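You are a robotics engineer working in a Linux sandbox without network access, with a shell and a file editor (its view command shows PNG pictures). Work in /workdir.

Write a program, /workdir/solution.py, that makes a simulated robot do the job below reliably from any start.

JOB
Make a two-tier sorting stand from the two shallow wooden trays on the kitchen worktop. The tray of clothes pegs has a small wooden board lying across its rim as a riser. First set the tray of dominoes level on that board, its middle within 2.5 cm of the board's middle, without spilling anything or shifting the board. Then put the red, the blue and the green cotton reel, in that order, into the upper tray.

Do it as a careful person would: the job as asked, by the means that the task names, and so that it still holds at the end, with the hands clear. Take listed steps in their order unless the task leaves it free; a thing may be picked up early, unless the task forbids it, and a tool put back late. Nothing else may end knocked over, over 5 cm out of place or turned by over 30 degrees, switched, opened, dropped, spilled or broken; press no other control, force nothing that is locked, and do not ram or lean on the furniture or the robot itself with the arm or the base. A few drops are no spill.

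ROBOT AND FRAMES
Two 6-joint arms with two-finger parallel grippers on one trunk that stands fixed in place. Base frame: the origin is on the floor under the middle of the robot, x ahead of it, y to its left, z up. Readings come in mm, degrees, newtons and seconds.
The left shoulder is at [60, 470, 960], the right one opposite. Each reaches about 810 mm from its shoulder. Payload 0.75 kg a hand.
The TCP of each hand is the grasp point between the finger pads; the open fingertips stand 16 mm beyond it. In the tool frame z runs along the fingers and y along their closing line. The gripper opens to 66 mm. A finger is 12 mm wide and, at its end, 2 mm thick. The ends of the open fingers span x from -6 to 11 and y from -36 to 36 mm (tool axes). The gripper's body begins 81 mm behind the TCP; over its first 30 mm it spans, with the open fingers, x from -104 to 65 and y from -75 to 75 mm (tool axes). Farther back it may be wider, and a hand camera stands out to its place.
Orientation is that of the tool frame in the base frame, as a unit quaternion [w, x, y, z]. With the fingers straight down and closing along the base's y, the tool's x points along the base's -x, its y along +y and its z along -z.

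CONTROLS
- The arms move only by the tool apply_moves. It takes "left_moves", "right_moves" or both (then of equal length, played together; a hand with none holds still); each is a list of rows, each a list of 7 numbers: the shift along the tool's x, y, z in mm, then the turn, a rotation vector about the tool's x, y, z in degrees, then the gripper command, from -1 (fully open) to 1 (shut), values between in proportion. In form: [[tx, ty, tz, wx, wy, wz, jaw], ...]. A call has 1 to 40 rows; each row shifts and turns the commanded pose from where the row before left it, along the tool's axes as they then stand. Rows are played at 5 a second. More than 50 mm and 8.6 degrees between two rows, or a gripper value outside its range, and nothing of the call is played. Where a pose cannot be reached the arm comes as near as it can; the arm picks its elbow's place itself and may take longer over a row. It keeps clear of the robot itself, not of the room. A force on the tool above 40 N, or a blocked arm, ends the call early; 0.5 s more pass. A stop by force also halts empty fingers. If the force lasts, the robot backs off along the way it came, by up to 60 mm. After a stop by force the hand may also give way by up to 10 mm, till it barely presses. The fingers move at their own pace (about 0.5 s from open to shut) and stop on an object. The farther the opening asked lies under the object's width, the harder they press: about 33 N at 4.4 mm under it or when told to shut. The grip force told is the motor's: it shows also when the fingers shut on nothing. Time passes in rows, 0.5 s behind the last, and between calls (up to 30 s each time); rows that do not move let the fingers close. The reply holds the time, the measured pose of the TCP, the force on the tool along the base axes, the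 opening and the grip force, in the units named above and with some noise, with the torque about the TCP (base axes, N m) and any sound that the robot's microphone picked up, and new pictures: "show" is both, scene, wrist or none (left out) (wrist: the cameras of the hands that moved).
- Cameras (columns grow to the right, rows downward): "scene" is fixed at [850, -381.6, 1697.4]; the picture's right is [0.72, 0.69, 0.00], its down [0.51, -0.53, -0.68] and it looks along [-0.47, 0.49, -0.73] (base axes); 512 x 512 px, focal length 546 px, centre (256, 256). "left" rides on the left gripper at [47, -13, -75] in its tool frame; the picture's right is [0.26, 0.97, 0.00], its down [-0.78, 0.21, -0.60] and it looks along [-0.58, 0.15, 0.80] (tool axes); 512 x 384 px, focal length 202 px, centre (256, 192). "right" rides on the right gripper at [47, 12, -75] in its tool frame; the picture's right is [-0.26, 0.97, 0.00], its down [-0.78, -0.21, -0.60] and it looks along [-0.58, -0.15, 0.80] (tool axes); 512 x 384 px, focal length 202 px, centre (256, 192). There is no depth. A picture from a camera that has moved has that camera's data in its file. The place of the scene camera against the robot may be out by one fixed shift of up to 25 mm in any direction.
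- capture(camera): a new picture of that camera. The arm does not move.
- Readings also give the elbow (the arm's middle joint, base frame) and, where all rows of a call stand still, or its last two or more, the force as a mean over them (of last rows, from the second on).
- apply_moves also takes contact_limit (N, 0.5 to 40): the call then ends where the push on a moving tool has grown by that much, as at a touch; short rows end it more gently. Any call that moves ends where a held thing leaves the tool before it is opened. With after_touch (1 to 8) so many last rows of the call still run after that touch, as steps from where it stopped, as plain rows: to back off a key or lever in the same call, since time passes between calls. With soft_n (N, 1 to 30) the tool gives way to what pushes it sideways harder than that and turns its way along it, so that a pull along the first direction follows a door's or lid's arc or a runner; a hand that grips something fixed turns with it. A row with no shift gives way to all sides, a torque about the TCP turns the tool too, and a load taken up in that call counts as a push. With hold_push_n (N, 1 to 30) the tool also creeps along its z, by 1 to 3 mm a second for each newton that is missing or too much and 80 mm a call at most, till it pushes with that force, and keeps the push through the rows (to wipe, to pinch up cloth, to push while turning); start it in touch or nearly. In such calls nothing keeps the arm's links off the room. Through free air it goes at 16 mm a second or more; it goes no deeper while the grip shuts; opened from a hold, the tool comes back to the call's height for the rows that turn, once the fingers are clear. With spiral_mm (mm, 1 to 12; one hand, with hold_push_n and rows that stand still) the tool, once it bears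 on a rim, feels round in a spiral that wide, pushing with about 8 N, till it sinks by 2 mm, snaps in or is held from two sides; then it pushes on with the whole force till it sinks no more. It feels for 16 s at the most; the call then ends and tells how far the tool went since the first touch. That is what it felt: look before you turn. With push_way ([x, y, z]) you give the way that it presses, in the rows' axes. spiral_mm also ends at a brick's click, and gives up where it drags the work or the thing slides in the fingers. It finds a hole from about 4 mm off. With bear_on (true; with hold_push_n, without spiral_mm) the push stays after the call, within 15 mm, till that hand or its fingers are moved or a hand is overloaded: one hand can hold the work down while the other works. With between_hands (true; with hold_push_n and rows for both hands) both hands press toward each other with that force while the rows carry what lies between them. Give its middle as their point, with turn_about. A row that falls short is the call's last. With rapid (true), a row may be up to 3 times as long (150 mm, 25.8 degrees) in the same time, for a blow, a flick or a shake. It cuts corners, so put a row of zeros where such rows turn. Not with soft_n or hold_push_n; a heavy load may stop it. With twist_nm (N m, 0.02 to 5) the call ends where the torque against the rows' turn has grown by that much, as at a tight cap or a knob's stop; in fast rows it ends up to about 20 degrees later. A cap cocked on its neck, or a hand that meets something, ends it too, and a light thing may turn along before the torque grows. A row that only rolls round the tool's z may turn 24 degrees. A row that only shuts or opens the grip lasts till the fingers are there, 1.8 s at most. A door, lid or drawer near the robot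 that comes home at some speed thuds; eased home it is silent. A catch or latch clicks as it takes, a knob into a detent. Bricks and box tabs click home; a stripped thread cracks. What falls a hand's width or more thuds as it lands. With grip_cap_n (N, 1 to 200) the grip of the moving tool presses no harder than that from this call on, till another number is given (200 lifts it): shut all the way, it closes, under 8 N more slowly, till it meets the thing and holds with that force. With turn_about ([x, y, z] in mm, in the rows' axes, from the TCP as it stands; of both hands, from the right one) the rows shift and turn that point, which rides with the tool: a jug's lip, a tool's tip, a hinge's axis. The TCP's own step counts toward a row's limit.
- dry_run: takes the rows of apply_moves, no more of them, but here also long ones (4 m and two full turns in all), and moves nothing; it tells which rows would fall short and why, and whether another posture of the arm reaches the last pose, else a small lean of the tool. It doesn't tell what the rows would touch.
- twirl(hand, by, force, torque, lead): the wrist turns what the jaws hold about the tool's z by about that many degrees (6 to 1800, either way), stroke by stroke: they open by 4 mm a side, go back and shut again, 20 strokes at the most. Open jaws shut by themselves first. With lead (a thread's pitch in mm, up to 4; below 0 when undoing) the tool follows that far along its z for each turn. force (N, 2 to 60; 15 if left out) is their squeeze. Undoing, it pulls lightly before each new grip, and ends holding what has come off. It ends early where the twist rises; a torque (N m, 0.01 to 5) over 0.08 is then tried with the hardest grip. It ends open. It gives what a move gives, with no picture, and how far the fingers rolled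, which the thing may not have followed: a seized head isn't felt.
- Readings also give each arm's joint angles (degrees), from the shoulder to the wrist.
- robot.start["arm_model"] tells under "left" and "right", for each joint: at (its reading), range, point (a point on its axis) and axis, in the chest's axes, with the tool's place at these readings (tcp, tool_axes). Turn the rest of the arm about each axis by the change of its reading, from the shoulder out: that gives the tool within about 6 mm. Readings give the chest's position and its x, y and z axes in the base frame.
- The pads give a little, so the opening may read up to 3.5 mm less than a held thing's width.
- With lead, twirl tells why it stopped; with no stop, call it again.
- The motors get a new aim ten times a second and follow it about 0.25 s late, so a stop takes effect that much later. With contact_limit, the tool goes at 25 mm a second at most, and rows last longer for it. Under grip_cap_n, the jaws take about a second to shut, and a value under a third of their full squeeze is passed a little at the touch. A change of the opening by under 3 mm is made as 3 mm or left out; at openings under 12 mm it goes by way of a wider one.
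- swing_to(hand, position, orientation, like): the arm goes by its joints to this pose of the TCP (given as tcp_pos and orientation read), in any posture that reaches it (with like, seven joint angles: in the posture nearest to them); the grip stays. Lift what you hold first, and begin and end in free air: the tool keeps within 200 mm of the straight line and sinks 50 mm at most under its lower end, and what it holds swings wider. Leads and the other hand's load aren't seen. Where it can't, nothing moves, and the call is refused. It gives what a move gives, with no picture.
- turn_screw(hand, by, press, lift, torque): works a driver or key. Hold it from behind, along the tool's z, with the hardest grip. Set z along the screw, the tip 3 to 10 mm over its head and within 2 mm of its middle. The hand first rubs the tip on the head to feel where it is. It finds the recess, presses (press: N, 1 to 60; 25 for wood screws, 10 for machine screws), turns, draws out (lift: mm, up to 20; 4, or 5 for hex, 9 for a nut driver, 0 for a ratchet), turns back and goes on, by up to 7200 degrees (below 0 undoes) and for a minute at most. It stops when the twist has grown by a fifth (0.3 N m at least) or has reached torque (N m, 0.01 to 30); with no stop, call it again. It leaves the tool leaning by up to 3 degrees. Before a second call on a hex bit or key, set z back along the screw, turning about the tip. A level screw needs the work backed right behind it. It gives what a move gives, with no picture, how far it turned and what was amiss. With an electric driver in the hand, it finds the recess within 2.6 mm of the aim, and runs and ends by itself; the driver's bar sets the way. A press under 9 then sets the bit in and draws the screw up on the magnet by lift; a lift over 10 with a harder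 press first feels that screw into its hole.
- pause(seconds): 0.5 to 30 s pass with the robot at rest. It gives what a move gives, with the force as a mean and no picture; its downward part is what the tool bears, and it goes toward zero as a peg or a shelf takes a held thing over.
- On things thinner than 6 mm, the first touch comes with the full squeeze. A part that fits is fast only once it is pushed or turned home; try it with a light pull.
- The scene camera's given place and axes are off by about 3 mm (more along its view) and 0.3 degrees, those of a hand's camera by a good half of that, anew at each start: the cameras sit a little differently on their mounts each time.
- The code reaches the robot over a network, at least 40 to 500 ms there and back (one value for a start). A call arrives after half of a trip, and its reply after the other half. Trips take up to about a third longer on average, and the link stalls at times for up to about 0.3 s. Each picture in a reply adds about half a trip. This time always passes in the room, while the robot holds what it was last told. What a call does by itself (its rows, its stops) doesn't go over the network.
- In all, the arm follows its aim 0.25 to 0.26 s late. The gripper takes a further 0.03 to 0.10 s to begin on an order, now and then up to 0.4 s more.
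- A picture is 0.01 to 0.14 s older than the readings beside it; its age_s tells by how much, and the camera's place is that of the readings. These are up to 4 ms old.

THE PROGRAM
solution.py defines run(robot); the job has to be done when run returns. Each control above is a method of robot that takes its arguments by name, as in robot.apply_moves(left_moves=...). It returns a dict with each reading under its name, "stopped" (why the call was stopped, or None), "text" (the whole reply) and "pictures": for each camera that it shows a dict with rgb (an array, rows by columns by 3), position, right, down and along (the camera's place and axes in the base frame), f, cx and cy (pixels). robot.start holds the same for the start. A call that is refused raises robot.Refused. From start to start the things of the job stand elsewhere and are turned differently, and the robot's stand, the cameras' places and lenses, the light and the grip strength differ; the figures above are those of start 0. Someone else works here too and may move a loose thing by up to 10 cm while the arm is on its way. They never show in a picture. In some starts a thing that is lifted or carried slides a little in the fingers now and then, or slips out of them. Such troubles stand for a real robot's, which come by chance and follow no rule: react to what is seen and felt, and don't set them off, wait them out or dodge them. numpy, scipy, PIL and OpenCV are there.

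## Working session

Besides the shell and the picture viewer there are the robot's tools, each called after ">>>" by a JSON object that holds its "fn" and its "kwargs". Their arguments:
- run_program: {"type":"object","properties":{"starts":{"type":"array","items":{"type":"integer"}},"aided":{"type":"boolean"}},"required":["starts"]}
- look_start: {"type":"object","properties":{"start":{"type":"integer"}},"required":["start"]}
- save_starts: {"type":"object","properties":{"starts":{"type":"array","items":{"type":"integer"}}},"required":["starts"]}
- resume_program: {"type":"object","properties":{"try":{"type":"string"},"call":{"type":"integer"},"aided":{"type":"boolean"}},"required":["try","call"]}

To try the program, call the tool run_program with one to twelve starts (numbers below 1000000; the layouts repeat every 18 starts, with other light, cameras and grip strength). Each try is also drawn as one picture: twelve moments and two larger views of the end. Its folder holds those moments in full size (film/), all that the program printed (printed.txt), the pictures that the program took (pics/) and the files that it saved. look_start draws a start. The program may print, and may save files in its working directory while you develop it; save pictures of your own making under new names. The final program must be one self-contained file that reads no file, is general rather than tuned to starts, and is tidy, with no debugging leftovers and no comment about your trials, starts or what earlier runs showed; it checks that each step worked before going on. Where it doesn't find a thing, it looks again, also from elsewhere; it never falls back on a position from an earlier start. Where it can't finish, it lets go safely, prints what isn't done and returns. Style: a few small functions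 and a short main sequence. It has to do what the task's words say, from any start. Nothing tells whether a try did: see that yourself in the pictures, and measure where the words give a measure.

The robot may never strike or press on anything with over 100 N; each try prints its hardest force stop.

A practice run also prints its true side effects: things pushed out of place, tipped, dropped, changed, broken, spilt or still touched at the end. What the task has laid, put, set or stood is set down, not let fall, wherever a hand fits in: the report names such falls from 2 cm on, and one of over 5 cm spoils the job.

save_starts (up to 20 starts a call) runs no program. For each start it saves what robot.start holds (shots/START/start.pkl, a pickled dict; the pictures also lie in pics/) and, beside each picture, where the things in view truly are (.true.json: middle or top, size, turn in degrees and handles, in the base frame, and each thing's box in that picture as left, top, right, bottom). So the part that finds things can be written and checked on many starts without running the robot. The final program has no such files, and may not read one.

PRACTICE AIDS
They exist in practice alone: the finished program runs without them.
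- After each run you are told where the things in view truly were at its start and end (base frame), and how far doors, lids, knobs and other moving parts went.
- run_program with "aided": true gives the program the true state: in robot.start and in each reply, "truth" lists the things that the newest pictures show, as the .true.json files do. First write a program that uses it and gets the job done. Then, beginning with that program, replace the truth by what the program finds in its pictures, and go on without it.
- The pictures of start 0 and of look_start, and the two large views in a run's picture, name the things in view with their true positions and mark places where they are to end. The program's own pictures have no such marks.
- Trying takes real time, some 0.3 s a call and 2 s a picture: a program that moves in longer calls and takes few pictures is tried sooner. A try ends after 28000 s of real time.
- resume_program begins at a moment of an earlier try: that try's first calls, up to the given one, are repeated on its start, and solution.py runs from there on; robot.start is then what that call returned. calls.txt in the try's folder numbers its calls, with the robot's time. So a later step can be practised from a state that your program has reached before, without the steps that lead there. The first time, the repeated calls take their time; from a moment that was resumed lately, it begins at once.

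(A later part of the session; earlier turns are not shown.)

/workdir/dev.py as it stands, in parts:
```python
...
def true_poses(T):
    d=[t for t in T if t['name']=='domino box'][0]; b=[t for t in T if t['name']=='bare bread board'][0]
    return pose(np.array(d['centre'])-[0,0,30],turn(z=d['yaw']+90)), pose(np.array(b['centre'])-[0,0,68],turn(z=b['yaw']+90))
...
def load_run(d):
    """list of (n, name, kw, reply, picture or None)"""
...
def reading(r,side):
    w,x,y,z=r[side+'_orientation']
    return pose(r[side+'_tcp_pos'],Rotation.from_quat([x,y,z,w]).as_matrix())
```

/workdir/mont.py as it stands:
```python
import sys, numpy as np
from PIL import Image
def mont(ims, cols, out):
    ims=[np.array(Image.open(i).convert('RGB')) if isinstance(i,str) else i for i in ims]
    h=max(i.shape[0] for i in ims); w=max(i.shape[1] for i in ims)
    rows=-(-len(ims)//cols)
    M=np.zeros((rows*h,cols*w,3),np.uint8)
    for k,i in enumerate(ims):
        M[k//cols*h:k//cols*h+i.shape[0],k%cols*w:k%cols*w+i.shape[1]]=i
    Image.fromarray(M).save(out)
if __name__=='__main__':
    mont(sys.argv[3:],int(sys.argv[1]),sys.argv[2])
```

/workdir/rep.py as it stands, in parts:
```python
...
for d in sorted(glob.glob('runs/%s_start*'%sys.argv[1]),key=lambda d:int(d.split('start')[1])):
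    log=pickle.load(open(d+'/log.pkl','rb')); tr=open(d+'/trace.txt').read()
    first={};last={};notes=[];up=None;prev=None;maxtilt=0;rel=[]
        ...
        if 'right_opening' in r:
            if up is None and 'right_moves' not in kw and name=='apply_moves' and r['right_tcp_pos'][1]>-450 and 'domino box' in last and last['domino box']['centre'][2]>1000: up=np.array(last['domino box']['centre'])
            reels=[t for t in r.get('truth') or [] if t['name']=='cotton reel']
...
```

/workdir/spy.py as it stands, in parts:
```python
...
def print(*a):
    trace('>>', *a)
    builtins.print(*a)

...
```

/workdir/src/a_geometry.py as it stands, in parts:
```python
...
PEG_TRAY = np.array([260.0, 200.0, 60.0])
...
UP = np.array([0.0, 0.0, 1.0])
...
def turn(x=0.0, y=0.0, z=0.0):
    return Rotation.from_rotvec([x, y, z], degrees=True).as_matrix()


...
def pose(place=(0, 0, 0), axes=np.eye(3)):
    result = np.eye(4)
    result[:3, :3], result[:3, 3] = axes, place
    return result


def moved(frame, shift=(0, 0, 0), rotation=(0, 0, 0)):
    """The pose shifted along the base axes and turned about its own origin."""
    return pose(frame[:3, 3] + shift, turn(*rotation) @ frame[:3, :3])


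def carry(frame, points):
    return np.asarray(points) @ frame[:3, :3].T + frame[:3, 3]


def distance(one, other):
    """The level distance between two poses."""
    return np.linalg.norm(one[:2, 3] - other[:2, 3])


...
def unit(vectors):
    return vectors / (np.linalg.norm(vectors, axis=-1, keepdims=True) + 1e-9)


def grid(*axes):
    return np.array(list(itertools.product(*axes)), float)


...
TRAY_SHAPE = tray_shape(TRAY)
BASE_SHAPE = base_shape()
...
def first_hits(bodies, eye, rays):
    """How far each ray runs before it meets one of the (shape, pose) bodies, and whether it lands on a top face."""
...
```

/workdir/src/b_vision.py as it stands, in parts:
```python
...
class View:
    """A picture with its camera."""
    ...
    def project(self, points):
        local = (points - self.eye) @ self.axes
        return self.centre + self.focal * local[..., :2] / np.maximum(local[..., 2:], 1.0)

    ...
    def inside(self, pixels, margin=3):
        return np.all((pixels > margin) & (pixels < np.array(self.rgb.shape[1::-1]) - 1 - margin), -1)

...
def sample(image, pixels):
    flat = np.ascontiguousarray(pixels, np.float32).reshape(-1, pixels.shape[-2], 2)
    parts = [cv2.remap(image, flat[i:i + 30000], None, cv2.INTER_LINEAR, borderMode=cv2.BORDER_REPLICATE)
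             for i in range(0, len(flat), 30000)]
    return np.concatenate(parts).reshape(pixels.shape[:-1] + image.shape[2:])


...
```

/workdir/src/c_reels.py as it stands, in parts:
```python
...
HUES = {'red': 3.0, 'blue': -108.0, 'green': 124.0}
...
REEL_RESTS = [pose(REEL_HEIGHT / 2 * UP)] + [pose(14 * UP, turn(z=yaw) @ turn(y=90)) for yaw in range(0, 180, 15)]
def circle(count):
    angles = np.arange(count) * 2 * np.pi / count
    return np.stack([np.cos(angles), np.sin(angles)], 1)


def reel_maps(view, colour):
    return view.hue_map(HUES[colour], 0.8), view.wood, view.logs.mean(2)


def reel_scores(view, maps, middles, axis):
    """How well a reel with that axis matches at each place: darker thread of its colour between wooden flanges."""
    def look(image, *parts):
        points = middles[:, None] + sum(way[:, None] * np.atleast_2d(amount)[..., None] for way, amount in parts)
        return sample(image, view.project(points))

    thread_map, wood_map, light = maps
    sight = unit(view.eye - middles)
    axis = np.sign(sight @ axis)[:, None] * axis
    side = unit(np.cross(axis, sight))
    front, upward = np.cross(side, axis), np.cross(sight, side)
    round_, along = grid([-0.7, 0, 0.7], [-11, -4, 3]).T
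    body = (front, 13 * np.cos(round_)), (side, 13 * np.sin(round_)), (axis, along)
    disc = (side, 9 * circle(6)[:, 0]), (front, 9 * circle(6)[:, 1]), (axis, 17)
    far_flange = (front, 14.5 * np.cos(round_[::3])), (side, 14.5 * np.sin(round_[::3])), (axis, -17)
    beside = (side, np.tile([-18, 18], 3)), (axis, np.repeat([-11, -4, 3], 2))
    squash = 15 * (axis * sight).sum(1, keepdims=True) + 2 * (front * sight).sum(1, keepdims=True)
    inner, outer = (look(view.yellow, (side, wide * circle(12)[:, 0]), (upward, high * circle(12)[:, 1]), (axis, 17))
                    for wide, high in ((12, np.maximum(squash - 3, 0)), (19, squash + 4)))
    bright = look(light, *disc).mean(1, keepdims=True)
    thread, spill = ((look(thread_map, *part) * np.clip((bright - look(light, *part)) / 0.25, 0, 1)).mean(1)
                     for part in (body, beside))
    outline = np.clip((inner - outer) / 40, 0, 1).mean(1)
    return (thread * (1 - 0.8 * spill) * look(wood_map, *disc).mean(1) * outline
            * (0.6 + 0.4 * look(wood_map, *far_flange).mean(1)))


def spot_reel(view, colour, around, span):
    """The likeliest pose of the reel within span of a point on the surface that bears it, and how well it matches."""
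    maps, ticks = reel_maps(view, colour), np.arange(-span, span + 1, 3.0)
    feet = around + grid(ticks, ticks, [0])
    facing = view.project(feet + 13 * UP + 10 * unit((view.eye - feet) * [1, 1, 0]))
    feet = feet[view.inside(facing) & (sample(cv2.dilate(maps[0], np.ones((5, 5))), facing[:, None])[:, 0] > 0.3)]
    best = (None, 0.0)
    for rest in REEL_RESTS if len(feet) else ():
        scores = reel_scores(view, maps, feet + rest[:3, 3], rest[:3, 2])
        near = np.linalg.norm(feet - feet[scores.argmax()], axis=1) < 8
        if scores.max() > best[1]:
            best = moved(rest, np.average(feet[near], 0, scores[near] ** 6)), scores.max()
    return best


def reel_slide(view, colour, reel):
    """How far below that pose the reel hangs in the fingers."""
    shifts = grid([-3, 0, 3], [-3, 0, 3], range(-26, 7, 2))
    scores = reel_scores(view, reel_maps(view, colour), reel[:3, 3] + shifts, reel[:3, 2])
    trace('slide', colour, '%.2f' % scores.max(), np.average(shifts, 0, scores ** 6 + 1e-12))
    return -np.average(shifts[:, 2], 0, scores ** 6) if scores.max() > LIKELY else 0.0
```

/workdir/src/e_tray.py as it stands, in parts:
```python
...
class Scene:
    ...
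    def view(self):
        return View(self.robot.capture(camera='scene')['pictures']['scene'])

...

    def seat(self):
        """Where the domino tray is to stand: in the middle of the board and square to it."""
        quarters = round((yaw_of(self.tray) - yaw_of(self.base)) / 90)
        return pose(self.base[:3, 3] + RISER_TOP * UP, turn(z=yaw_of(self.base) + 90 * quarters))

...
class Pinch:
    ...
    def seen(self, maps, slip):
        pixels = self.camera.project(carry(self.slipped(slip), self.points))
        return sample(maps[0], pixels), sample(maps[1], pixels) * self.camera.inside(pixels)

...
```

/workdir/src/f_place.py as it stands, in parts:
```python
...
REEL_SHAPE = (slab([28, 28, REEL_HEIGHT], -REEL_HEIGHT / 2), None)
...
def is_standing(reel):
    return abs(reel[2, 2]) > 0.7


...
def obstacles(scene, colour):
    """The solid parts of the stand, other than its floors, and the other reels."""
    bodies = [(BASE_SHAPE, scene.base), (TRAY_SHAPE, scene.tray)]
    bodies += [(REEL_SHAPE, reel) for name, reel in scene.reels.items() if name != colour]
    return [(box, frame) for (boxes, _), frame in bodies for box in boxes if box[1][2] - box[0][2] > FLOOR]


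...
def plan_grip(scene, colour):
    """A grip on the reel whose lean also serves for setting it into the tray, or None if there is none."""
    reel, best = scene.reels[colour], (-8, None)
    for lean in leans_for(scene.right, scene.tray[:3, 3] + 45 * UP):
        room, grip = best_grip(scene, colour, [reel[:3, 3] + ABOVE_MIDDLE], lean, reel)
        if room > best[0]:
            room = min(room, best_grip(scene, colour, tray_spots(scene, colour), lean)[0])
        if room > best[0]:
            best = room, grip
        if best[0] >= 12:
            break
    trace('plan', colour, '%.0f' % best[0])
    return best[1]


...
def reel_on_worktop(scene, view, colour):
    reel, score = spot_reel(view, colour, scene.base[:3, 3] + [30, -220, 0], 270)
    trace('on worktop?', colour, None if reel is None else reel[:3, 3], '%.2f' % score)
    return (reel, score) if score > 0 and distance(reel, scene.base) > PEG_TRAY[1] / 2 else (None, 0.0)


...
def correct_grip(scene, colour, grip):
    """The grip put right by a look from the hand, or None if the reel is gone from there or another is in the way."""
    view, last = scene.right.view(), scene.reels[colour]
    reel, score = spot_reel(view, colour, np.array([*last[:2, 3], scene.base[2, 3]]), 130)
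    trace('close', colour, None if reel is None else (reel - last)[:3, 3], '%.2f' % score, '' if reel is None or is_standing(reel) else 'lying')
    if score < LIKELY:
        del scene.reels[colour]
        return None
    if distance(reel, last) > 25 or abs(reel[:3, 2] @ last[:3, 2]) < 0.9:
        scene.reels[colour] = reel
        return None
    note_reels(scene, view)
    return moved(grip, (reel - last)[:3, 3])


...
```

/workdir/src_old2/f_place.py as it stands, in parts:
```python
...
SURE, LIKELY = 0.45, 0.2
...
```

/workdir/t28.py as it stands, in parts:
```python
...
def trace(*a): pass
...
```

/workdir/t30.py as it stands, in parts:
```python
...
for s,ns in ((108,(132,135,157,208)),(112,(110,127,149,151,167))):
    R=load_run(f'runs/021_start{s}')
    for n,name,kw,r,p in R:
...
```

View /workdir/dbg/ly.png

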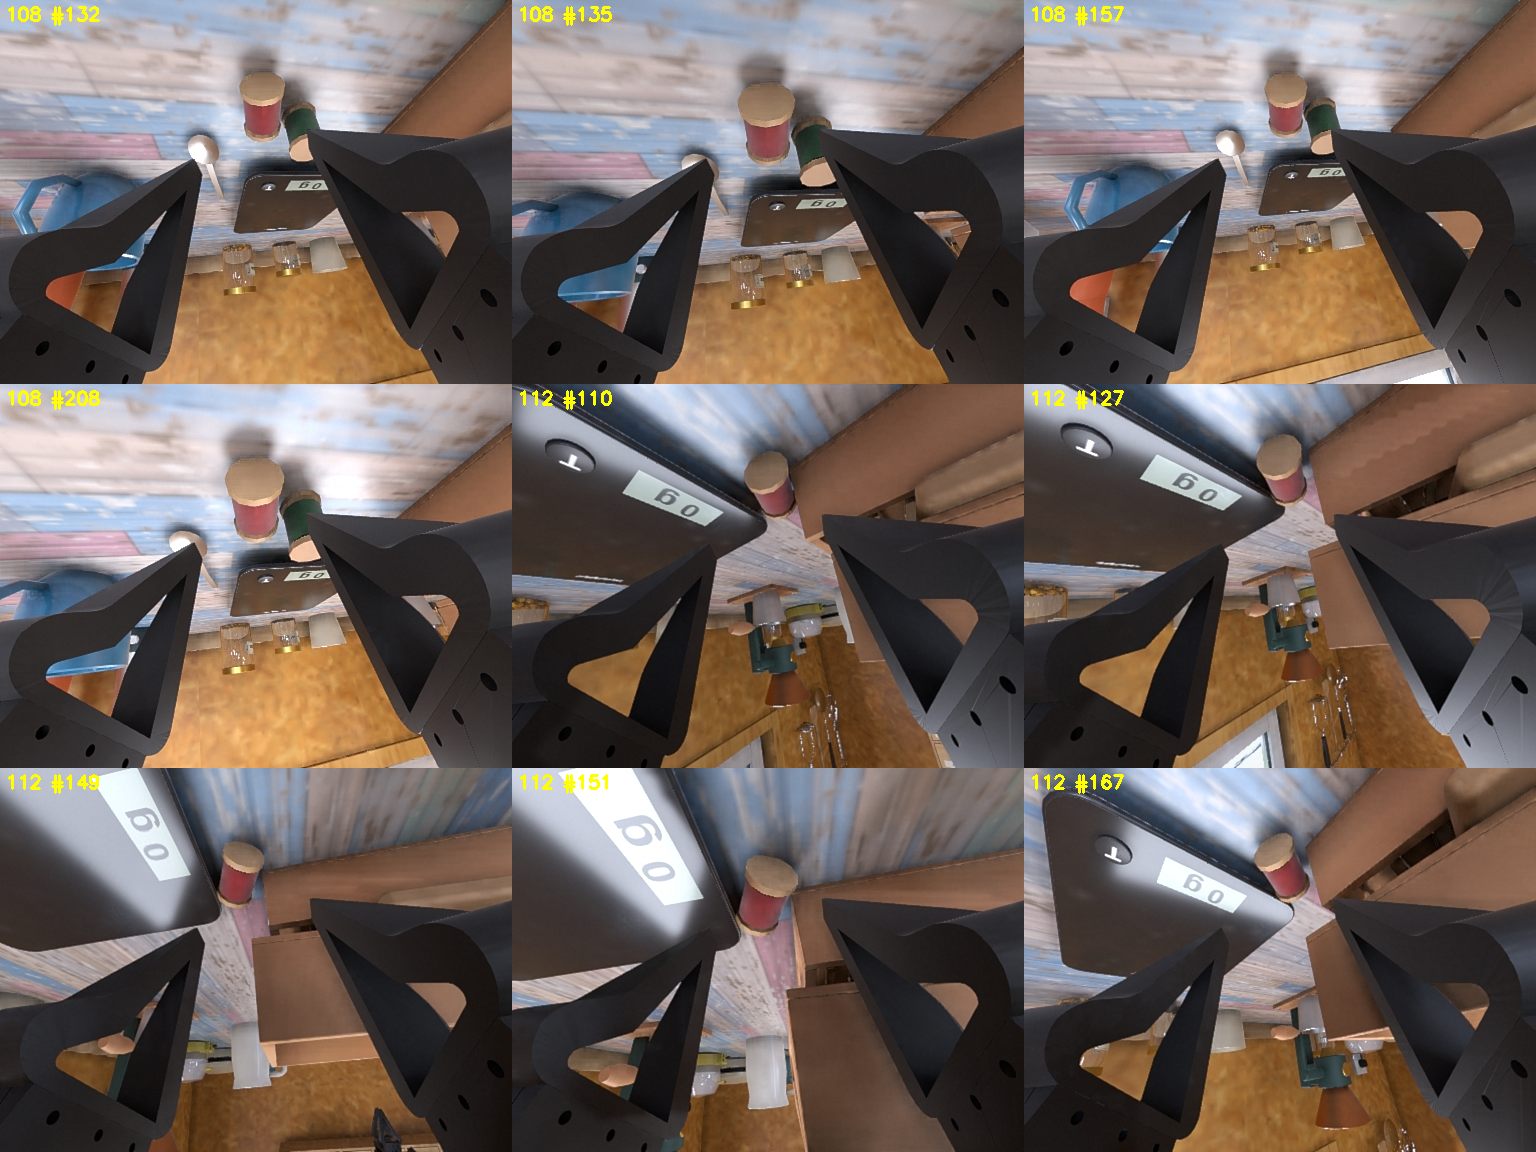

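```bash
cd /workdir && cat > t31.py <<'E'
from dev import *
import re
def parts(view, maps, middles, axis):
    def look(image, *parts):
        points = middles[:, None] + sum(way[:, None] * np.atleast_2d(amount)[..., None] for way, amount in parts)
        return sample(image, view.project(points))
    thread_map, wood_map, light = maps
    sight = unit(view.eye - middles)
    axis = np.sign(sight @ axis)[:, None] * axis
    side = unit(np.cross(axis, sight))
    front, upward = np.cross(side, axis), np.cross(sight, side)
    round_, along = grid([-0.7, 0, 0.7], [-11, -4, 3]).T
    body = (front, 13 * np.cos(round_)), (side, 13 * np.sin(round_)), (axis, along)
    disc = (side, 9 * circle(6)[:, 0]), (front, 9 * circle(6)[:, 1]), (axis, 17)
    far_flange = (front, 14.5 * np.cos(round_[::3])), (side, 14.5 * np.sin(round_[::3])), (axis, -17)
    beside = (side, np.tile([-18, 18], 3)), (axis, np.repeat([-11, -4, 3], 2))
    squash = 15 * (axis * sight).sum(1, keepdims=True) + 2 * (front * sight).sum(1, keepdims=True)
    inner, outer = (look(view.yellow, (side, wide * circle(12)[:, 0]), (upward, high * circle(12)[:, 1]), (axis, 17))
                    for wide, high in ((12, np.maximum(squash - 3, 0)), (19, squash + 4)))
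    bright = look(light, *disc).mean(1, keepdims=True)
    return dict(hue=look(thread_map,*body).mean(1), dl=(bright-look(light,*body)).mean(1), dg=(look(view.logs[...,1],*disc).mean(1,keepdims=True)-look(view.logs[...,1],*body)).mean(1), spillhue=look(thread_map,*beside).mean(1), wood=look(wood_map,*disc).mean(1), outline=np.clip((inner - outer) / 40, 0, 1).mean(1), far=look(wood_map,*far_flange).mean(1))
def run_views(d):
    R=load_run(d); tr=open(d+'/trace.txt').read()
    m=re.findall(r'align right .* offset \[(.*)\] skew \[(.*)\]',tr)
    if not m: return
    off=np.array(m[0][0].split(),float); skew=turn(*np.array(m[0][1].split(),float))
    read=None
    for n,name,kw,r,p in R:
        if 'right_tcp_pos' in r: read=reading(r,'right')
        if p is not None and kw['camera']=='right':
            tool=moved(read,off)@pose(axes=skew)
            yield n,View(p,tool@np.linalg.inv(read)),r
if __name__=='__main__':
  for s,ns,around in ((108,(132,135,157,208),[599,-222,907.2]),(112,(110,127,149,151,167),[522,-119,909.5])):
    for n,v,r in run_views(f'runs/021_start{s}'):
        if n in ns:
            reel,sc=spot_reel(v,'red',np.array(around),18)
            P=parts(v,reel_maps(v,'red'),reel[None,:3,3],reel[:3,2])
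            print(s,n,reel[:3,3],'%.2f'%sc,{k:round(float(x[0]),2) for k,x in P.items()})
E
python3 t31.py
```

```text
108 132 [ 598.6 -221.   921.2] 0.18 {'hue': 0.67, 'dl': 0.09, 'dg': 0.18, 'spillhue': 0.0, 'wood': 0.9, 'outline': 0.81, 'far': 0.0}
108 135 [ 602.  -224.1  921.2] 0.09 {'hue': 0.33, 'dl': -0.1, 'dg': -0.06, 'spillhue': 0.33, 'wood': 0.83, 'outline': 0.71, 'far': 0.0}
108 157 [ 596.5 -224.7  921.2] 0.13 {'hue': 0.34, 'dl': -0.02, 'dg': 0.06, 'spillhue': 0.38, 'wood': 1.0, 'outline': 0.81, 'far': 0.0}
108 208 [ 601.8 -221.7  921.2] 0.08 {'hue': 0.28, 'dl': -0.07, 'dg': -0.05, 'spillhue': 0.05, 'wood': 0.83, 'outline': 0.65, 'far': 0.0}
112 110 [ 507.  -113.   923.5] 0.26 {'hue': 0.63, 'dl': 0.41, 'dg': 0.49, 'spillhue': 0.38, 'wood': 1.0, 'outline': 0.66, 'far': 0.67}
112 127 [ 512.2 -109.5  923.5] 0.14 {'hue': 0.61, 'dl': 0.27, 'dg': 0.27, 'spillhue': 0.24, 'wood': 0.47, 'outline': 0.48, 'far': 1.0}
112 149 [ 523.1 -122.8  923.5] 0.44 {'hue': 0.84, 'dl': 0.35, 'dg': 0.51, 'spillhue': 0.22, 'wood': 1.0, 'outline': 0.91, 'far': 0.0}
112 151 [ 523.5 -120.3  923.5] 0.36 {'hue': 0.69, 'dl': 0.3, 'dg': 0.43, 'spillhue': 0.27, 'wood': 1.0, 'outline': 0.81, 'far': 0.0}
112 167 [ 518.3 -115.8  923.5] 0.31 {'hue': 0.58, 'dl': 0.39, 'dg': 0.52, 'spillhue': 0.55, 'wood': 1.0, 'outline': 0.88, 'far': 0.29}
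```

```bash
cd /workdir && cat > t32.py <<'E'
from t31 import *
ims=[]
for s,ns,around in ((108,(132,135,157),[599,-222,907.2]),(112,(110,127,151),[522,-119,909.5])):
    for n,v,r in run_views(f'runs/021_start{s}'):
        if n in ns:
            m=reel_maps(v,'red')
            crop=lambda a:cv2.resize(a[30:190,190:350],None,fx=2,fy=2)
            ims+= [crop(v.rgb.astype(np.uint8)), crop((np.dstack([m[0],m[1],0*m[0]])*255).astype(np.uint8))]
            if n==135:
                for y in (100,110,125,135,145,155,162): print(y,[v.rgb[y,x].astype(int) for x in (236,245,256,268)])
                ch=v.logs[...,:2]-v.logs[...,1:]
                pale = (v.logs.mean(2) > 4.5) & (np.linalg.norm(ch, axis=2) < 0.22); print(np.median(ch[pale],0)*100)
mont(ims,4,'dbg/ly2.png')
E
python3 t32.py
```

```text
100 [array([145, 116,  93]), array([148, 119,  95]), array([142, 113,  89]), array([143, 115,  91])]
110 [array([159, 130, 104]), array([158, 130, 104]), array([154, 125, 100]), array([155, 127, 100])]
125 [array([127,  85,  89]), array([198, 159, 133]), array([198, 163, 135]), array([139,  80,  73])]
135 [array([132,  92,  99]), array([136,  69,  74]), array([150,  66,  69]), array([145,  81,  84])]
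145 [array([131, 101, 100]), array([139,  76,  80]), array([153,  72,  76]), array([150,  85,  90])]
155 [array([149, 138, 139]), array([129,  81,  79]), array([137,  69,  73]), array([142, 109,  93])]
162 [array([167, 180, 200]), array([169, 137, 113]), array([198, 163, 136]), array([157, 148, 146])]
[ 3.6 -2.4]
```

View /workdir/dbg/ly2.png

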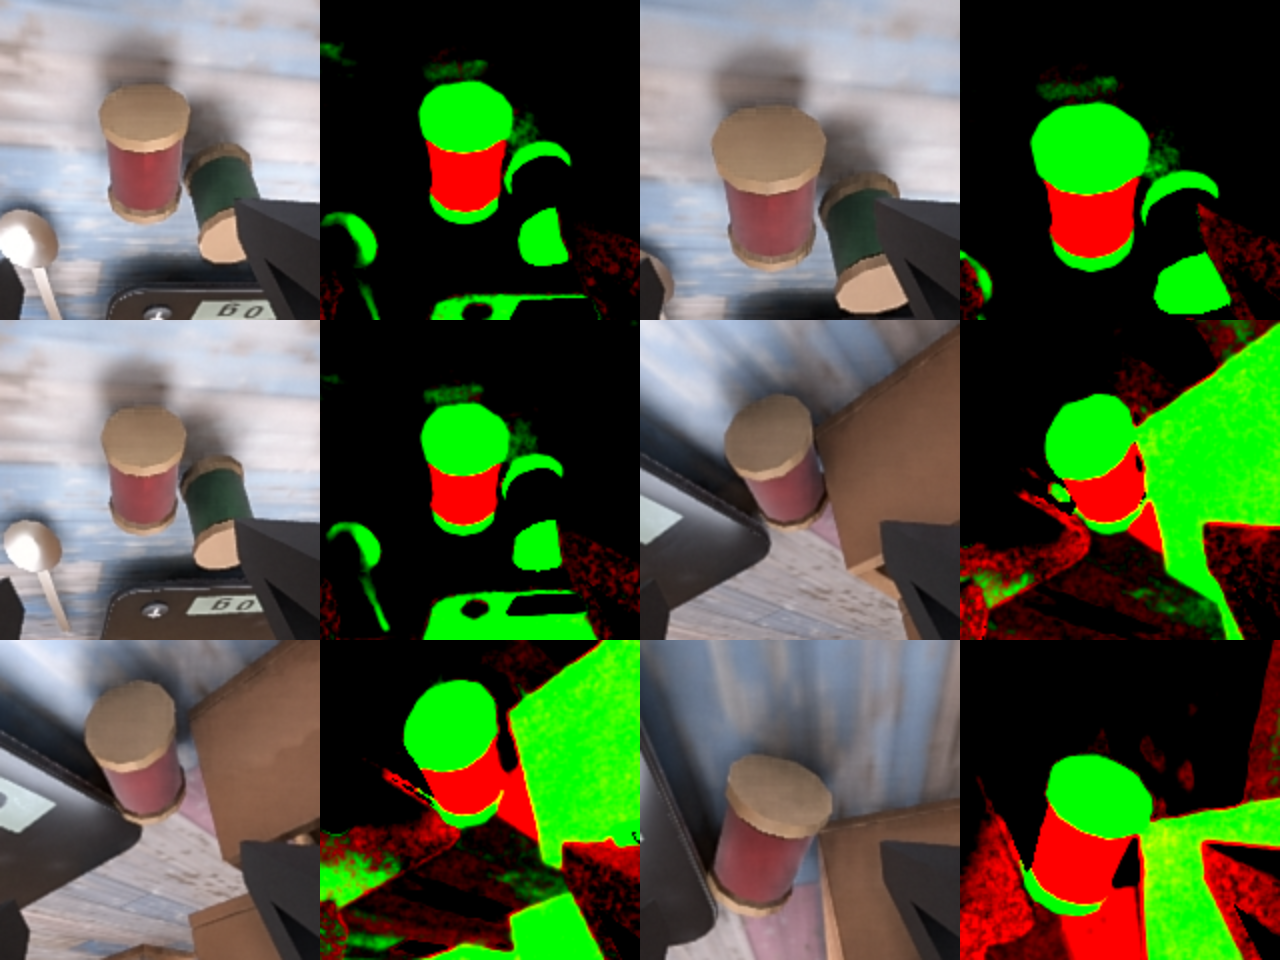

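```bash
cd /workdir && cat > t33.py <<'E'
from t31 import *
ims=[]
for s,ns,around in ((108,(132,135,157),[599,-222,907.2]),(112,(110,127,151),[522,-119,909.5])):
    for n,v,r in run_views(f'runs/021_start{s}'):
        if n in ns:
            im=cv2.resize(v.rgb.astype(np.uint8),None,fx=3,fy=3)
            res=[]
            for dz in (-10,-5,0,5,10,15,20):
                reel,sc=spot_reel(v,'red',np.array(around)+[0,0,dz],30)
                res.append('%d:%.2f'%(dz,sc))
                if dz==0:
                    for h in (-19,19):
                        for p in v.project(carry(reel,np.c_[15*circle(24),np.full(24,h)])): cv2.circle(im,tuple(np.int32((p+.5)*3)),2,(0,255,0),-1)
                    ax=reel[:3,2]
            print(s,n,res,ax*100,v.eye)
            ims.append(im[90:570,570:1050])
mont(ims,3,'dbg/ly2.png')
E
python3 t33.py
```

```text
108 132 ['-10:0.25', '-5:0.24', '0:0.18', '5:0.27', '10:0.27', '15:0.16', '20:0.10'] [96.6 25.9  0. ] [ 498.1 -258.  1044.2]
108 135 ['-10:0.12', '-5:0.20', '0:0.09', '5:0.09', '10:0.08', '15:0.04', '20:0.05'] [100.   0.   0.] [ 509.9 -246.6 1012.3]
108 157 ['-10:0.13', '-5:0.24', '0:0.13', '5:0.18', '10:0.15', '15:0.13', '20:0.10'] [100.   0.   0.] [ 478.7 -264.1 1041.3]
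112 110 ['-10:0.21', '-5:0.26', '0:0.26', '5:0.24', '10:0.22', '15:0.16', '20:0.14'] [  0. 100.   0.] [ 458.7 -226.8 1027.6]
112 127 ['-10:0.14', '-5:0.15', '0:0.15', '5:0.21', '10:0.15', '15:0.22', '20:0.18'] [-50.   86.6   0. ] [ 461.8 -233.  1024.1]
112 151 ['-10:0.72', '-5:0.36', '0:0.36', '5:0.30', '10:0.26', '15:0.22', '20:0.19'] [50.  86.6  0. ] [ 518.3 -205.3 1022.5]
```

View /workdir/dbg/ly2.png

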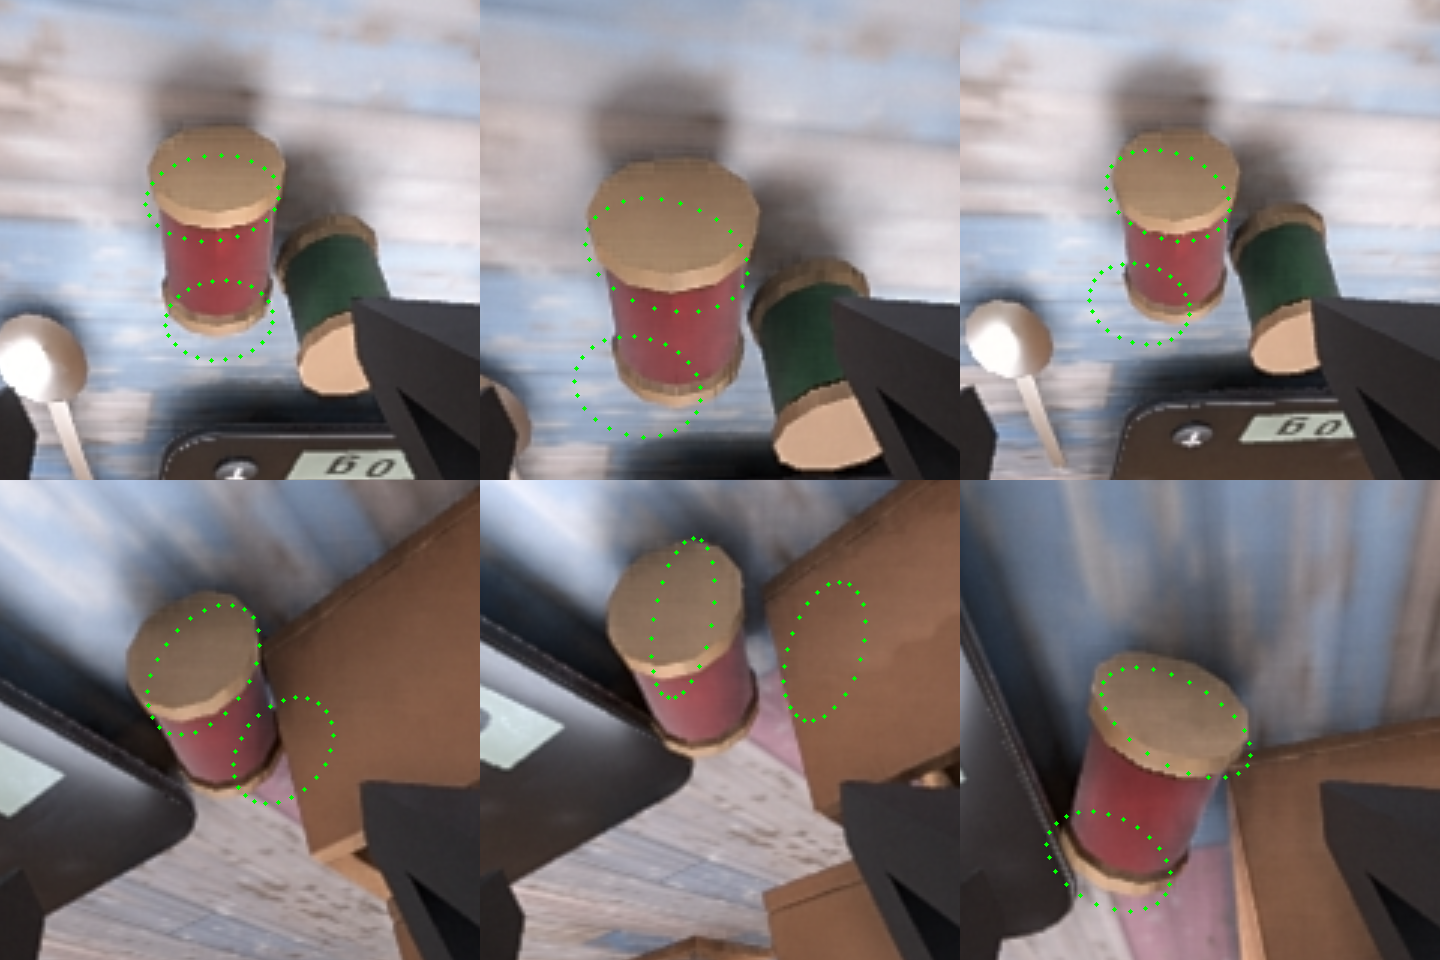

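```bash
cd /workdir && cp -r src src_old4 && python3 - <<'E'
p='src/c_reels.py'; s=open(p).read()
s=s.replace('''def reel_scores(view, maps, middles, axis):''','''def reel_axes(view, middles, axis):
    """For a reel at each place: the way to the camera, its axis, and the ways to its front and side as seen."""
    sight = unit(view.eye - middles)
    axis = np.sign(sight @ axis)[:, None] * axis
    side = unit(np.cross(axis, sight))
    return sight, axis, np.cross(side, axis), side


def reel_scores(view, maps, middles, axis):''')
s=s.replace('''    sight = unit(view.eye - middles)
    axis = np.sign(sight @ axis)[:, None] * axis
    side = unit(np.cross(axis, sight))
    front, upward = np.cross(side, axis), np.cross(sight, side)
''','''    sight, axis, front, side = reel_axes(view, middles, axis)
    upward = np.cross(sight, side)
''')
a=s.index('def spot_reel'); b=s.index('def reel_slide')
s=s[:a]+'''def spot_reel(view, colour, around, span, hiding=()):
    """The likeliest pose of the reel within span of a point on the surface that bears it, and how well it matches."""
    maps, ticks = reel_maps(view, colour), np.arange(-span, span + 1, 3.0)
    feet, near_thread = around + grid(ticks, ticks, [0]), cv2.dilate(maps[0], np.ones((5, 5)))
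    sights = feet + 25 * UP - view.eye
    feet = feet[first_hits(hiding, view.eye, unit(sights))[0] > np.linalg.norm(sights, axis=1)]
    best = (None, 0.0)
    for rest in REEL_RESTS if len(feet) else ():
        _, axis, front, _ = reel_axes(view, feet + rest[:3, 3], rest[:3, 2])
        facing = view.project(feet + rest[:3, 3] + 12 * front - 6 * axis)
        likely = feet[view.inside(facing) & (sample(near_thread, facing[:, None])[:, 0] > 0.3)]
        scores = reel_scores(view, maps, likely + rest[:3, 3], rest[:3, 2]) if len(likely) else np.zeros(1)
        if scores.max() > best[1]:
            near = np.linalg.norm(likely - likely[scores.argmax()], axis=1) < 8
            best = moved(rest, np.average(likely[near], 0, scores[near] ** 6)), scores.max()
    return best


'''+s[b:]
open(p,'w').write(s)
E
python3 t33.py; python3 t31.py
```

```text
108 132 ['-10:0.85', '-5:0.76', '0:0.64', '5:0.43', '10:0.34', '15:0.33', '20:0.18'] [96.6 25.9  0. ] [ 498.1 -258.  1044.2]
108 135 ['-10:0.77', '-5:0.66', '0:0.49', '5:0.29', '10:0.25', '15:0.13', '20:0.09'] [96.6 25.9  0. ] [ 509.9 -246.6 1012.3]
108 157 ['-10:0.76', '-5:0.69', '0:0.55', '5:0.39', '10:0.34', '15:0.27', '20:0.18'] [96.6 25.9  0. ] [ 478.7 -264.1 1041.3]
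112 110 ['-10:0.48', '-5:0.42', '0:0.41', '5:0.33', '10:0.34', '15:0.28', '20:0.13'] [  0. 100.   0.] [ 458.7 -226.8 1027.6]
112 127 ['-10:0.48', '-5:0.46', '0:0.39', '5:0.30', '10:0.23', '15:0.20', '20:0.16'] [25.9 96.6  0. ] [ 461.8 -233.  1024.1]
112 151 ['-10:0.76', '-5:0.73', '0:0.57', '5:0.33', '10:0.26', '15:0.18', '20:0.19'] [50.  86.6  0. ] [ 518.3 -205.3 1022.5]
108 132 [ 590.9 -221.4  921.2] 0.64 {'hue': 0.99, 'dl': 0.22, 'dg': 0.41, 'spillhue': 0.0, 'wood': 1.0, 'outline': 0.93, 'far': 0.69}
108 135 [ 593.3 -220.4  921.2] 0.49 {'hue': 0.99, 'dl': 0.17, 'dg': 0.34, 'spillhue': 0.0, 'wood': 1.0, 'outline': 0.94, 'far': 0.34}
108 157 [ 590.1 -219.9  921.2] 0.55 {'hue': 1.0, 'dl': 0.21, 'dg': 0.37, 'spillhue': 0.0, 'wood': 1.0, 'outline': 0.96, 'far': 0.31}
108 208 [ 593.1 -218.1  921.2] 0.38 {'hue': 0.84, 'dl': 0.16, 'dg': 0.3, 'spillhue': 0.0, 'wood': 1.0, 'outline': 0.99, 'far': 0.15}
112 110 [ 507.  -119.1  923.5] 0.41 {'hue': 0.77, 'dl': 0.33, 'dg': 0.44, 'spillhue': 0.57, 'wood': 1.0, 'outline': 0.97, 'far': 0.67}
112 127 [ 516.  -121.6  923.5] 0.39 {'hue': 1.0, 'dl': 0.2, 'dg': 0.33, 'spillhue': 0.05, 'wood': 1.0, 'outline': 0.96, 'far': 0.33}
112 149 [ 522.  -125.2  923.5] 0.77 {'hue': 1.0, 'dl': 0.27, 'dg': 0.47, 'spillhue': 0.08, 'wood': 1.0, 'outline': 0.92, 'far': 0.99}
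112 151 [ 522.3 -123.2  923.5] 0.57 {'hue': 1.0, 'dl': 0.25, 'dg': 0.43, 'spillhue': 0.23, 'wood': 1.0, 'outline': 0.86, 'far': 0.73}
112 167 [ 522.5 -120.4  923.5] 0.65 {'hue': 1.0, 'dl': 0.3, 'dg': 0.5, 'spillhue': 0.04, 'wood': 1.0, 'outline': 0.97, 'far': 0.75}
```

View /workdir/dbg/ly2.png

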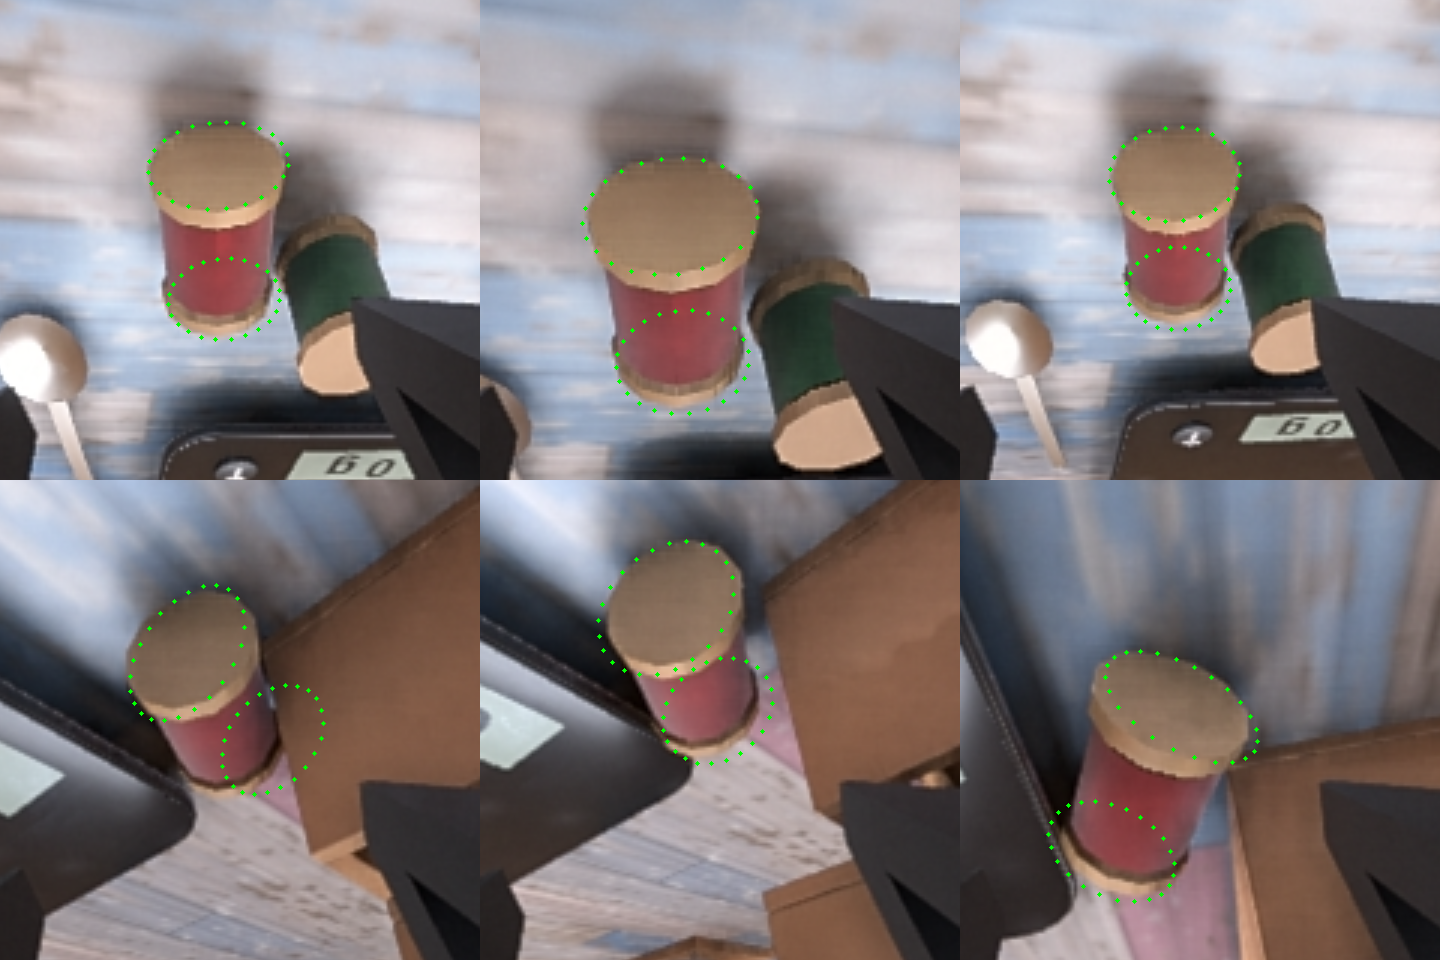

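```bash
cd /workdir && python3 - <<'E'
import pickle
log=pickle.load(open('runs/021_start112/log.pkl','rb'))
for t in log[2][3]['truth']: print({k:v for k,v in t.items()})
E
nproc; grep -h '^plan' runs/01[5-9]*/trace.txt runs/020*/trace.txt | awk '{print $3}' | sort -n | uniq -c | tr '\n' ';'; echo; grep -h '^close' runs/01[5-9]*/trace.txt runs/020*/trace.txt | sed 's/.*\] //' | awk '{printf "%.1f\n",$1}' | sort -n | uniq -c | tr '\n' ';'
```

```text
{'name': 'domino box', 'centre': [359.0, 340.0, 935.0], 'size': [200.0, 240.0, 60.0], 'yaw': -90.0, 'tilt': 0, 'foot_top_z': [905.0, 965.0], 'handles': [[242.0, 340.0, 953.0], [475.0, 340.0, 953.0]]}
{'name': 'bare bread board', 'centre': [370.0, -30.0, 973.0], 'size': [220.0, 140.0, 16.0], 'yaw': -90.0, 'tilt': 0, 'foot_top_z': [965.0, 981.0]}
{'name': 'cotton reel', 'centre': [501.0, -182.0, 924.0], 'size': [30.0, 30.0, 38.0], 'yaw': -32.0, 'tilt': 0, 'foot_top_z': [905.0, 943.0]}
{'name': 'cotton reel', 'centre': [328.0, -357.0, 924.0], 'size': [30.0, 30.0, 38.0], 'yaw': 62.0, 'tilt': 0, 'foot_top_z': [905.0, 943.0]}
{'name': 'cotton reel', 'centre': [336.0, -197.0, 924.0], 'size': [30.0, 30.0, 38.0], 'yaw': -93.0, 'tilt': 0, 'foot_top_z': [905.0, 943.0]}
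{'name': '0-0 domino', 'centre': [268.0, 395.0, 914.0], 'size': [48.0, 24.0, 8.0], 'yaw': -90.0, 'tilt': 0, 'foot_top_z': [910.0, 918.0]}
{'name': '0-6 domino', 'centre': [304.0, 396.0, 914.0], 'size': [48.0, 24.0, 8.0], 'yaw': -90.0, 'tilt': 0, 'foot_top_z': [910.0, 918.0]}
{'name': '1-6 domino', 'centre': [338.0, 396.0, 914.0], 'size': [48.0, 24.0, 8.0], 'yaw': -90.0, 'tilt': 0, 'foot_top_z': [910.0, 918.0]}
{'name': '3-3 domino', 'centre': [374.0, 395.0, 914.0], 'size': [48.0, 24.0, 8.0], 'yaw': -90.0, 'tilt': 0, 'foot_top_z': [910.0, 918.0]}
{'name': '4-6 domino', 'centre': [410.0, 396.0, 914.0], 'size': [48.0, 24.0, 8.0], 'yaw': -90.0, 'tilt': 0, 'foot_top_z': [910.0, 918.0]}
{'name': '0-2 domino', 'centre': [268.0, 341.0, 914.0], 'size': [48.0, 24.0, 8.0], 'yaw': -90.0, 'tilt': 0, 'foot_top_z': [910.0, 918.0]}
{'name': '1-2 domino', 'centre': [304.0, 340.0, 914.0], 'size': [48.0, 24.0, 8.0], 'yaw': -90.0, 'tilt': 0, 'foot_top_z': [910.0, 918.0]}
{'name': '2-3 domino', 'centre': [339.0, 339.0, 914.0], 'size': [48.0, 24.0, 8.0], 'yaw': -90.0, 'tilt': 0, 'foot_top_z': [910.0, 918.0]}
{'name': '3-5 domino', 'centre': [375.0, 340.0, 914.0], 'size': [48.0, 24.0, 8.0], 'yaw': -90.0, 'tilt': 0, 'foot_top_z': [910.0, 918.0]}
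{'name': '5-6 domino', 'centre': [411.0, 340.0, 914.0], 'size': [48.0, 24.0, 8.0], 'yaw': -90.0, 'tilt': 0, 'foot_top_z': [910.0, 918.0]}
{'name': '0-4 domino', 'centre': [268.0, 285.0, 914.0], 'size': [48.0, 24.0, 8.0], 'yaw': -90.0, 'tilt': 0, 'foot_top_z': [910.0, 918.0]}
2
      1 6;      1 9;      1 12;      1 13;     36 14;
      1 0.1;      1 0.2;      3 0.5;      6 0.6;      6 0.7;      8 0.8;     18 0.9;     35 1.0;
```

```bash
cd /workdir && python3 - <<'E'
p='src/f_place.py'; s=open(p).read()
s=s.replace('''    bodies = [(BASE_SHAPE, scene.base), (TRAY_SHAPE, scene.tray)]
    bodies += [(REEL_SHAPE, reel) for name, reel in scene.reels.items() if name != colour]
''','''    bodies = scene.stand() + [(REEL_SHAPE, reel) for name, reel in scene.reels.items() if name != colour]
''')
s=s.replace("reel, best = scene.reels[colour], (-8, None)","reel, best = scene.reels[colour], (2, None)")
s=s.replace('''    reel, score = spot_reel(view, colour, scene.base[:3, 3] + [30, -220, 0], 270)
    trace('on worktop?', colour, None if reel is None else reel[:3, 3], '%.2f' % score)
    return (reel, score) if score > 0 and distance(reel, scene.base) > PEG_TRAY[1] / 2 else (None, 0.0)
''','''    reel, score = spot_reel(view, colour, scene.base[:3, 3] + [30, -220, 0], 270, scene.stand())
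    trace('on worktop?', colour, None if reel is None else reel[:3, 3], '%.2f' % score)
    return reel, score
''')
s=s.replace("scene.base[2, 3]]), 130)","scene.base[2, 3]]), 130, scene.stand())")
s=s.replace('''    if score < LIKELY:
        del scene.reels[colour]''','''    if score < LIKELY or score < SURE and distance(reel, last) > 25:
        del scene.reels[colour]''')
open(p,'w').write(s)
p='src/e_tray.py'; s=open(p).read()
s=s.replace('''    def seat(self):''','''    def stand(self):
        return [(BASE_SHAPE, self.base), (TRAY_SHAPE, self.tray)]

    def seat(self):''')
open(p,'w').write(s)
E
cat > t34.py <<'E'
from t31 import *
from multiprocessing import Pool
old={}
for f in sorted(glob.glob('/workdir/src_old4/[a-c]_*.py')): exec(open(f).read(),old)
old['trace']=lambda *a:None
def one(d):
    R=load_run(d); tr=open(d+'/trace.txt').read()
    m=re.findall(r'align right .* offset \[(.*)\] skew \[(.*)\]',tr)
    if not m: return []
    off=np.array(m[0][0].split(),float); skew=turn(*np.array(m[0][1].split(),float))
    b=np.array(re.findall(r'follow base \[(.*?)\]',tr)[-1].split(),float)
    first=[t for t in R[2][3]['truth'] if t['name']=='cotton reel']
    if len(first)!=3: return []
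    reels=[np.array(t['centre']) for t in first]
    read=None; out=[]; T={}
    for n,name,kw,r,p in R:
        if 'right_tcp_pos' in r: read=reading(r,'right')
        for t in r.get('truth') or []: T[t['name']]=t
        now=[np.array(t['centre']) for t in r.get('truth') or [] if t['name']=='cotton reel']
        if len(now)==3: reels=now
        else:
            for c in now: reels[int(np.argmin([np.linalg.norm(c-q) for q in reels]))]=c
        if p is None or kw['camera']=='left' or T['domino box']['centre'][2]<1000: continue
        tray,base=true_poses([T['domino box'],T['bare bread board']])
        if tray[2,3]>985: continue
        sh=b-base[:3,3]; tray=moved(tray,sh); base=moved(base,sh)
        v=View(p,moved(read,off)@pose(axes=skew)@np.linalg.inv(read)) if kw['camera']=='right' else View(p)
        for c,q in zip(HUES,reels):
            t0=time.time()
            a=spot_reel(v,c,base[:3,3]+[30,-220,0],270,[(BASE_SHAPE,base),(TRAY_SHAPE,tray)]); t1=time.time()
            o=old['spot_reel'](v,c,base[:3,3]+[30,-220,0],270); t2=time.time()
            e=lambda x:999 if x[0] is None else np.linalg.norm(x[0][:3,3]-sh-q)
            out.append((d,n,kw['camera'],c,q[2]<930,a[1],e(a),o[1],e(o),t1-t0,t2-t1, a[0] is not None and is_standing(a[0]),o[0] is not None and is_standing(o[0])))
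    return out
if __name__=='__main__':
    ds=sorted(glob.glob('runs/018_*')+glob.glob('runs/020_*'))
    with Pool(2) as P: res=sum(P.map(one,ds),[])
    pickle.dump(res,open('dbg/t34.pkl','wb'))
    for cam in ('scene','right'):
        for nm,i in (('new',5),('old',7)):
            tru=np.array([x[i] for x in res if x[2]==cam and x[i+1]<28]); fal=np.array(sorted(x[i] for x in res if x[2]==cam and x[i+1]>=28))
            print(cam,nm,'true',len(tru),np.percentile(tru,[1,5,10,25,50])*100,'false',len(fal),fal[-12:]*100, 'lying', sum(1 for x in res if x[2]==cam and x[i+1]<28 and x[i]>0.2 and not x[11+(i==7)]))
    print('time',np.mean([x[9] for x in res]),np.mean([x[10] for x in res]))
    for x in sorted([x for x in res if x[6]>=28],key=lambda x:-x[5])[:12]: print(x[:5],np.round(x[5:9],2))
E
time python3 t34.py
```

```text
multiprocessing.pool.RemoteTraceback: 
"""
Traceback (most recent call last):
  File "/workdir/t34.py", line 30, in one
    a=spot_reel(v,c,base[:3,3]+[30,-220,0],270,[(BASE_SHAPE,base),(TRAY_SHAPE,tray)]); t1=time.time()
  File "/workdir/src/c_reels.py", line 67, in spot_reel
    best = moved(rest, np.average(likely[near], 0, scores[near] ** 6)), scores.max()
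                       ~~~~~~~~~~^^^^^^^^^^^^^^^^^^^^^^^^^^^^^^^^^^^^
ZeroDivisionError: Weights sum to zero, can't be normalized
"""

The above exception was the direct cause of the following exception:

Traceback (most recent call last):
  File "/workdir/t34.py", line 37, in <module>
    with Pool(2) as P: res=sum(P.map(one,ds),[])
                               ~~~~~^^^^^^^^
ZeroDivisionError: Weights sum to zero, can't be normalized

real	2m44.047s
user	4m41.186s
sys	0m1.436s
```

```bash
cd /workdir && python3 - <<'E'
p='src/c_reels.py'; s=open(p).read()
s=s.replace("np.average(likely[near], 0, scores[near] ** 6)","np.average(likely[near], 0, (scores[near] / scores.max()) ** 6)")
open(p,'w').write(s)
p='src_old4/c_reels.py'; s=open(p).read()
s=s.replace("np.average(feet[near], 0, scores[near] ** 6)","np.average(feet[near], 0, (scores[near] / scores.max()) ** 6)")
open(p,'w').write(s)
E
export OMP_NUM_THREADS=1 OPENBLAS_NUM_THREADS=1; time python3 t34.py
```

```text
scene new true 135 [ 0.8  8.8 19.9 32.5 51.9] false 105 [17.8 17.9 19.9 21.2 21.6 23.3 23.7 26.1 27.3 48.1 48.2 49.1] lying 0
scene old true 140 [ 0.9  8.2 17.7 32.  51.2] false 100 [87.4 88.5 88.6 88.6 88.7 89.1 89.1 89.1 89.6 89.7 90.8 91.6] lying 0
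right new true 132 [ 4.   8.7 13.3 54.2 85.1] false 363 [25.6 25.9 26.6 28.1 29.7 30.5 32.  34.3 37.  98.9 99.4 99.5] lying 0
right old true 130 [ 4.3  8.4 18.8 56.9 85.9] false 365 [30.4 30.6 31.7 31.8 31.8 32.1 34.9 38.1 38.7 98.9 99.4 99.5] lying 0
time 0.26457883452071623 0.19218718664986748
('runs/018_start120', 120, 'right', 'blue', np.True_) [ 1.  65.4  1.  65.4]
('runs/018_start120', 118, 'right', 'blue', np.True_) [ 1.  65.8  1.  65.8]
('runs/018_start120', 112, 'right', 'blue', np.True_) [ 1.  67.4  1.  67.4]
('runs/020_start119', 81, 'scene', 'blue', np.True_) [  0.5 214.    0.4   1.5]
('runs/020_start119', 92, 'scene', 'blue', np.True_) [  0.5 214.2   0.4   1.4]
('runs/018_start119', 68, 'scene', 'blue', np.True_) [  0.5 214.1   0.5   1.5]
('runs/018_start113', 77, 'right', 'red', np.False_) [  0.4 184.4   0.2 175. ]
('runs/018_start117', 103, 'right', 'red', np.False_) [  0.3 181.6   0.2 285.5]
('runs/018_start121', 76, 'right', 'blue', np.True_) [  0.3 195.3   0.2 200.8]
('runs/018_start121', 80, 'right', 'blue', np.True_) [  0.3 195.5   0.1 191. ]
('runs/018_start121', 89, 'right', 'blue', np.True_) [  0.3 176.1   0.3 176.1]
('runs/018_start121', 89, 'right', 'red', np.False_) [  0.3 283.    0.3 283.2]
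real	3m13.073s
user	5m43.229s
sys	0m1.919s
```

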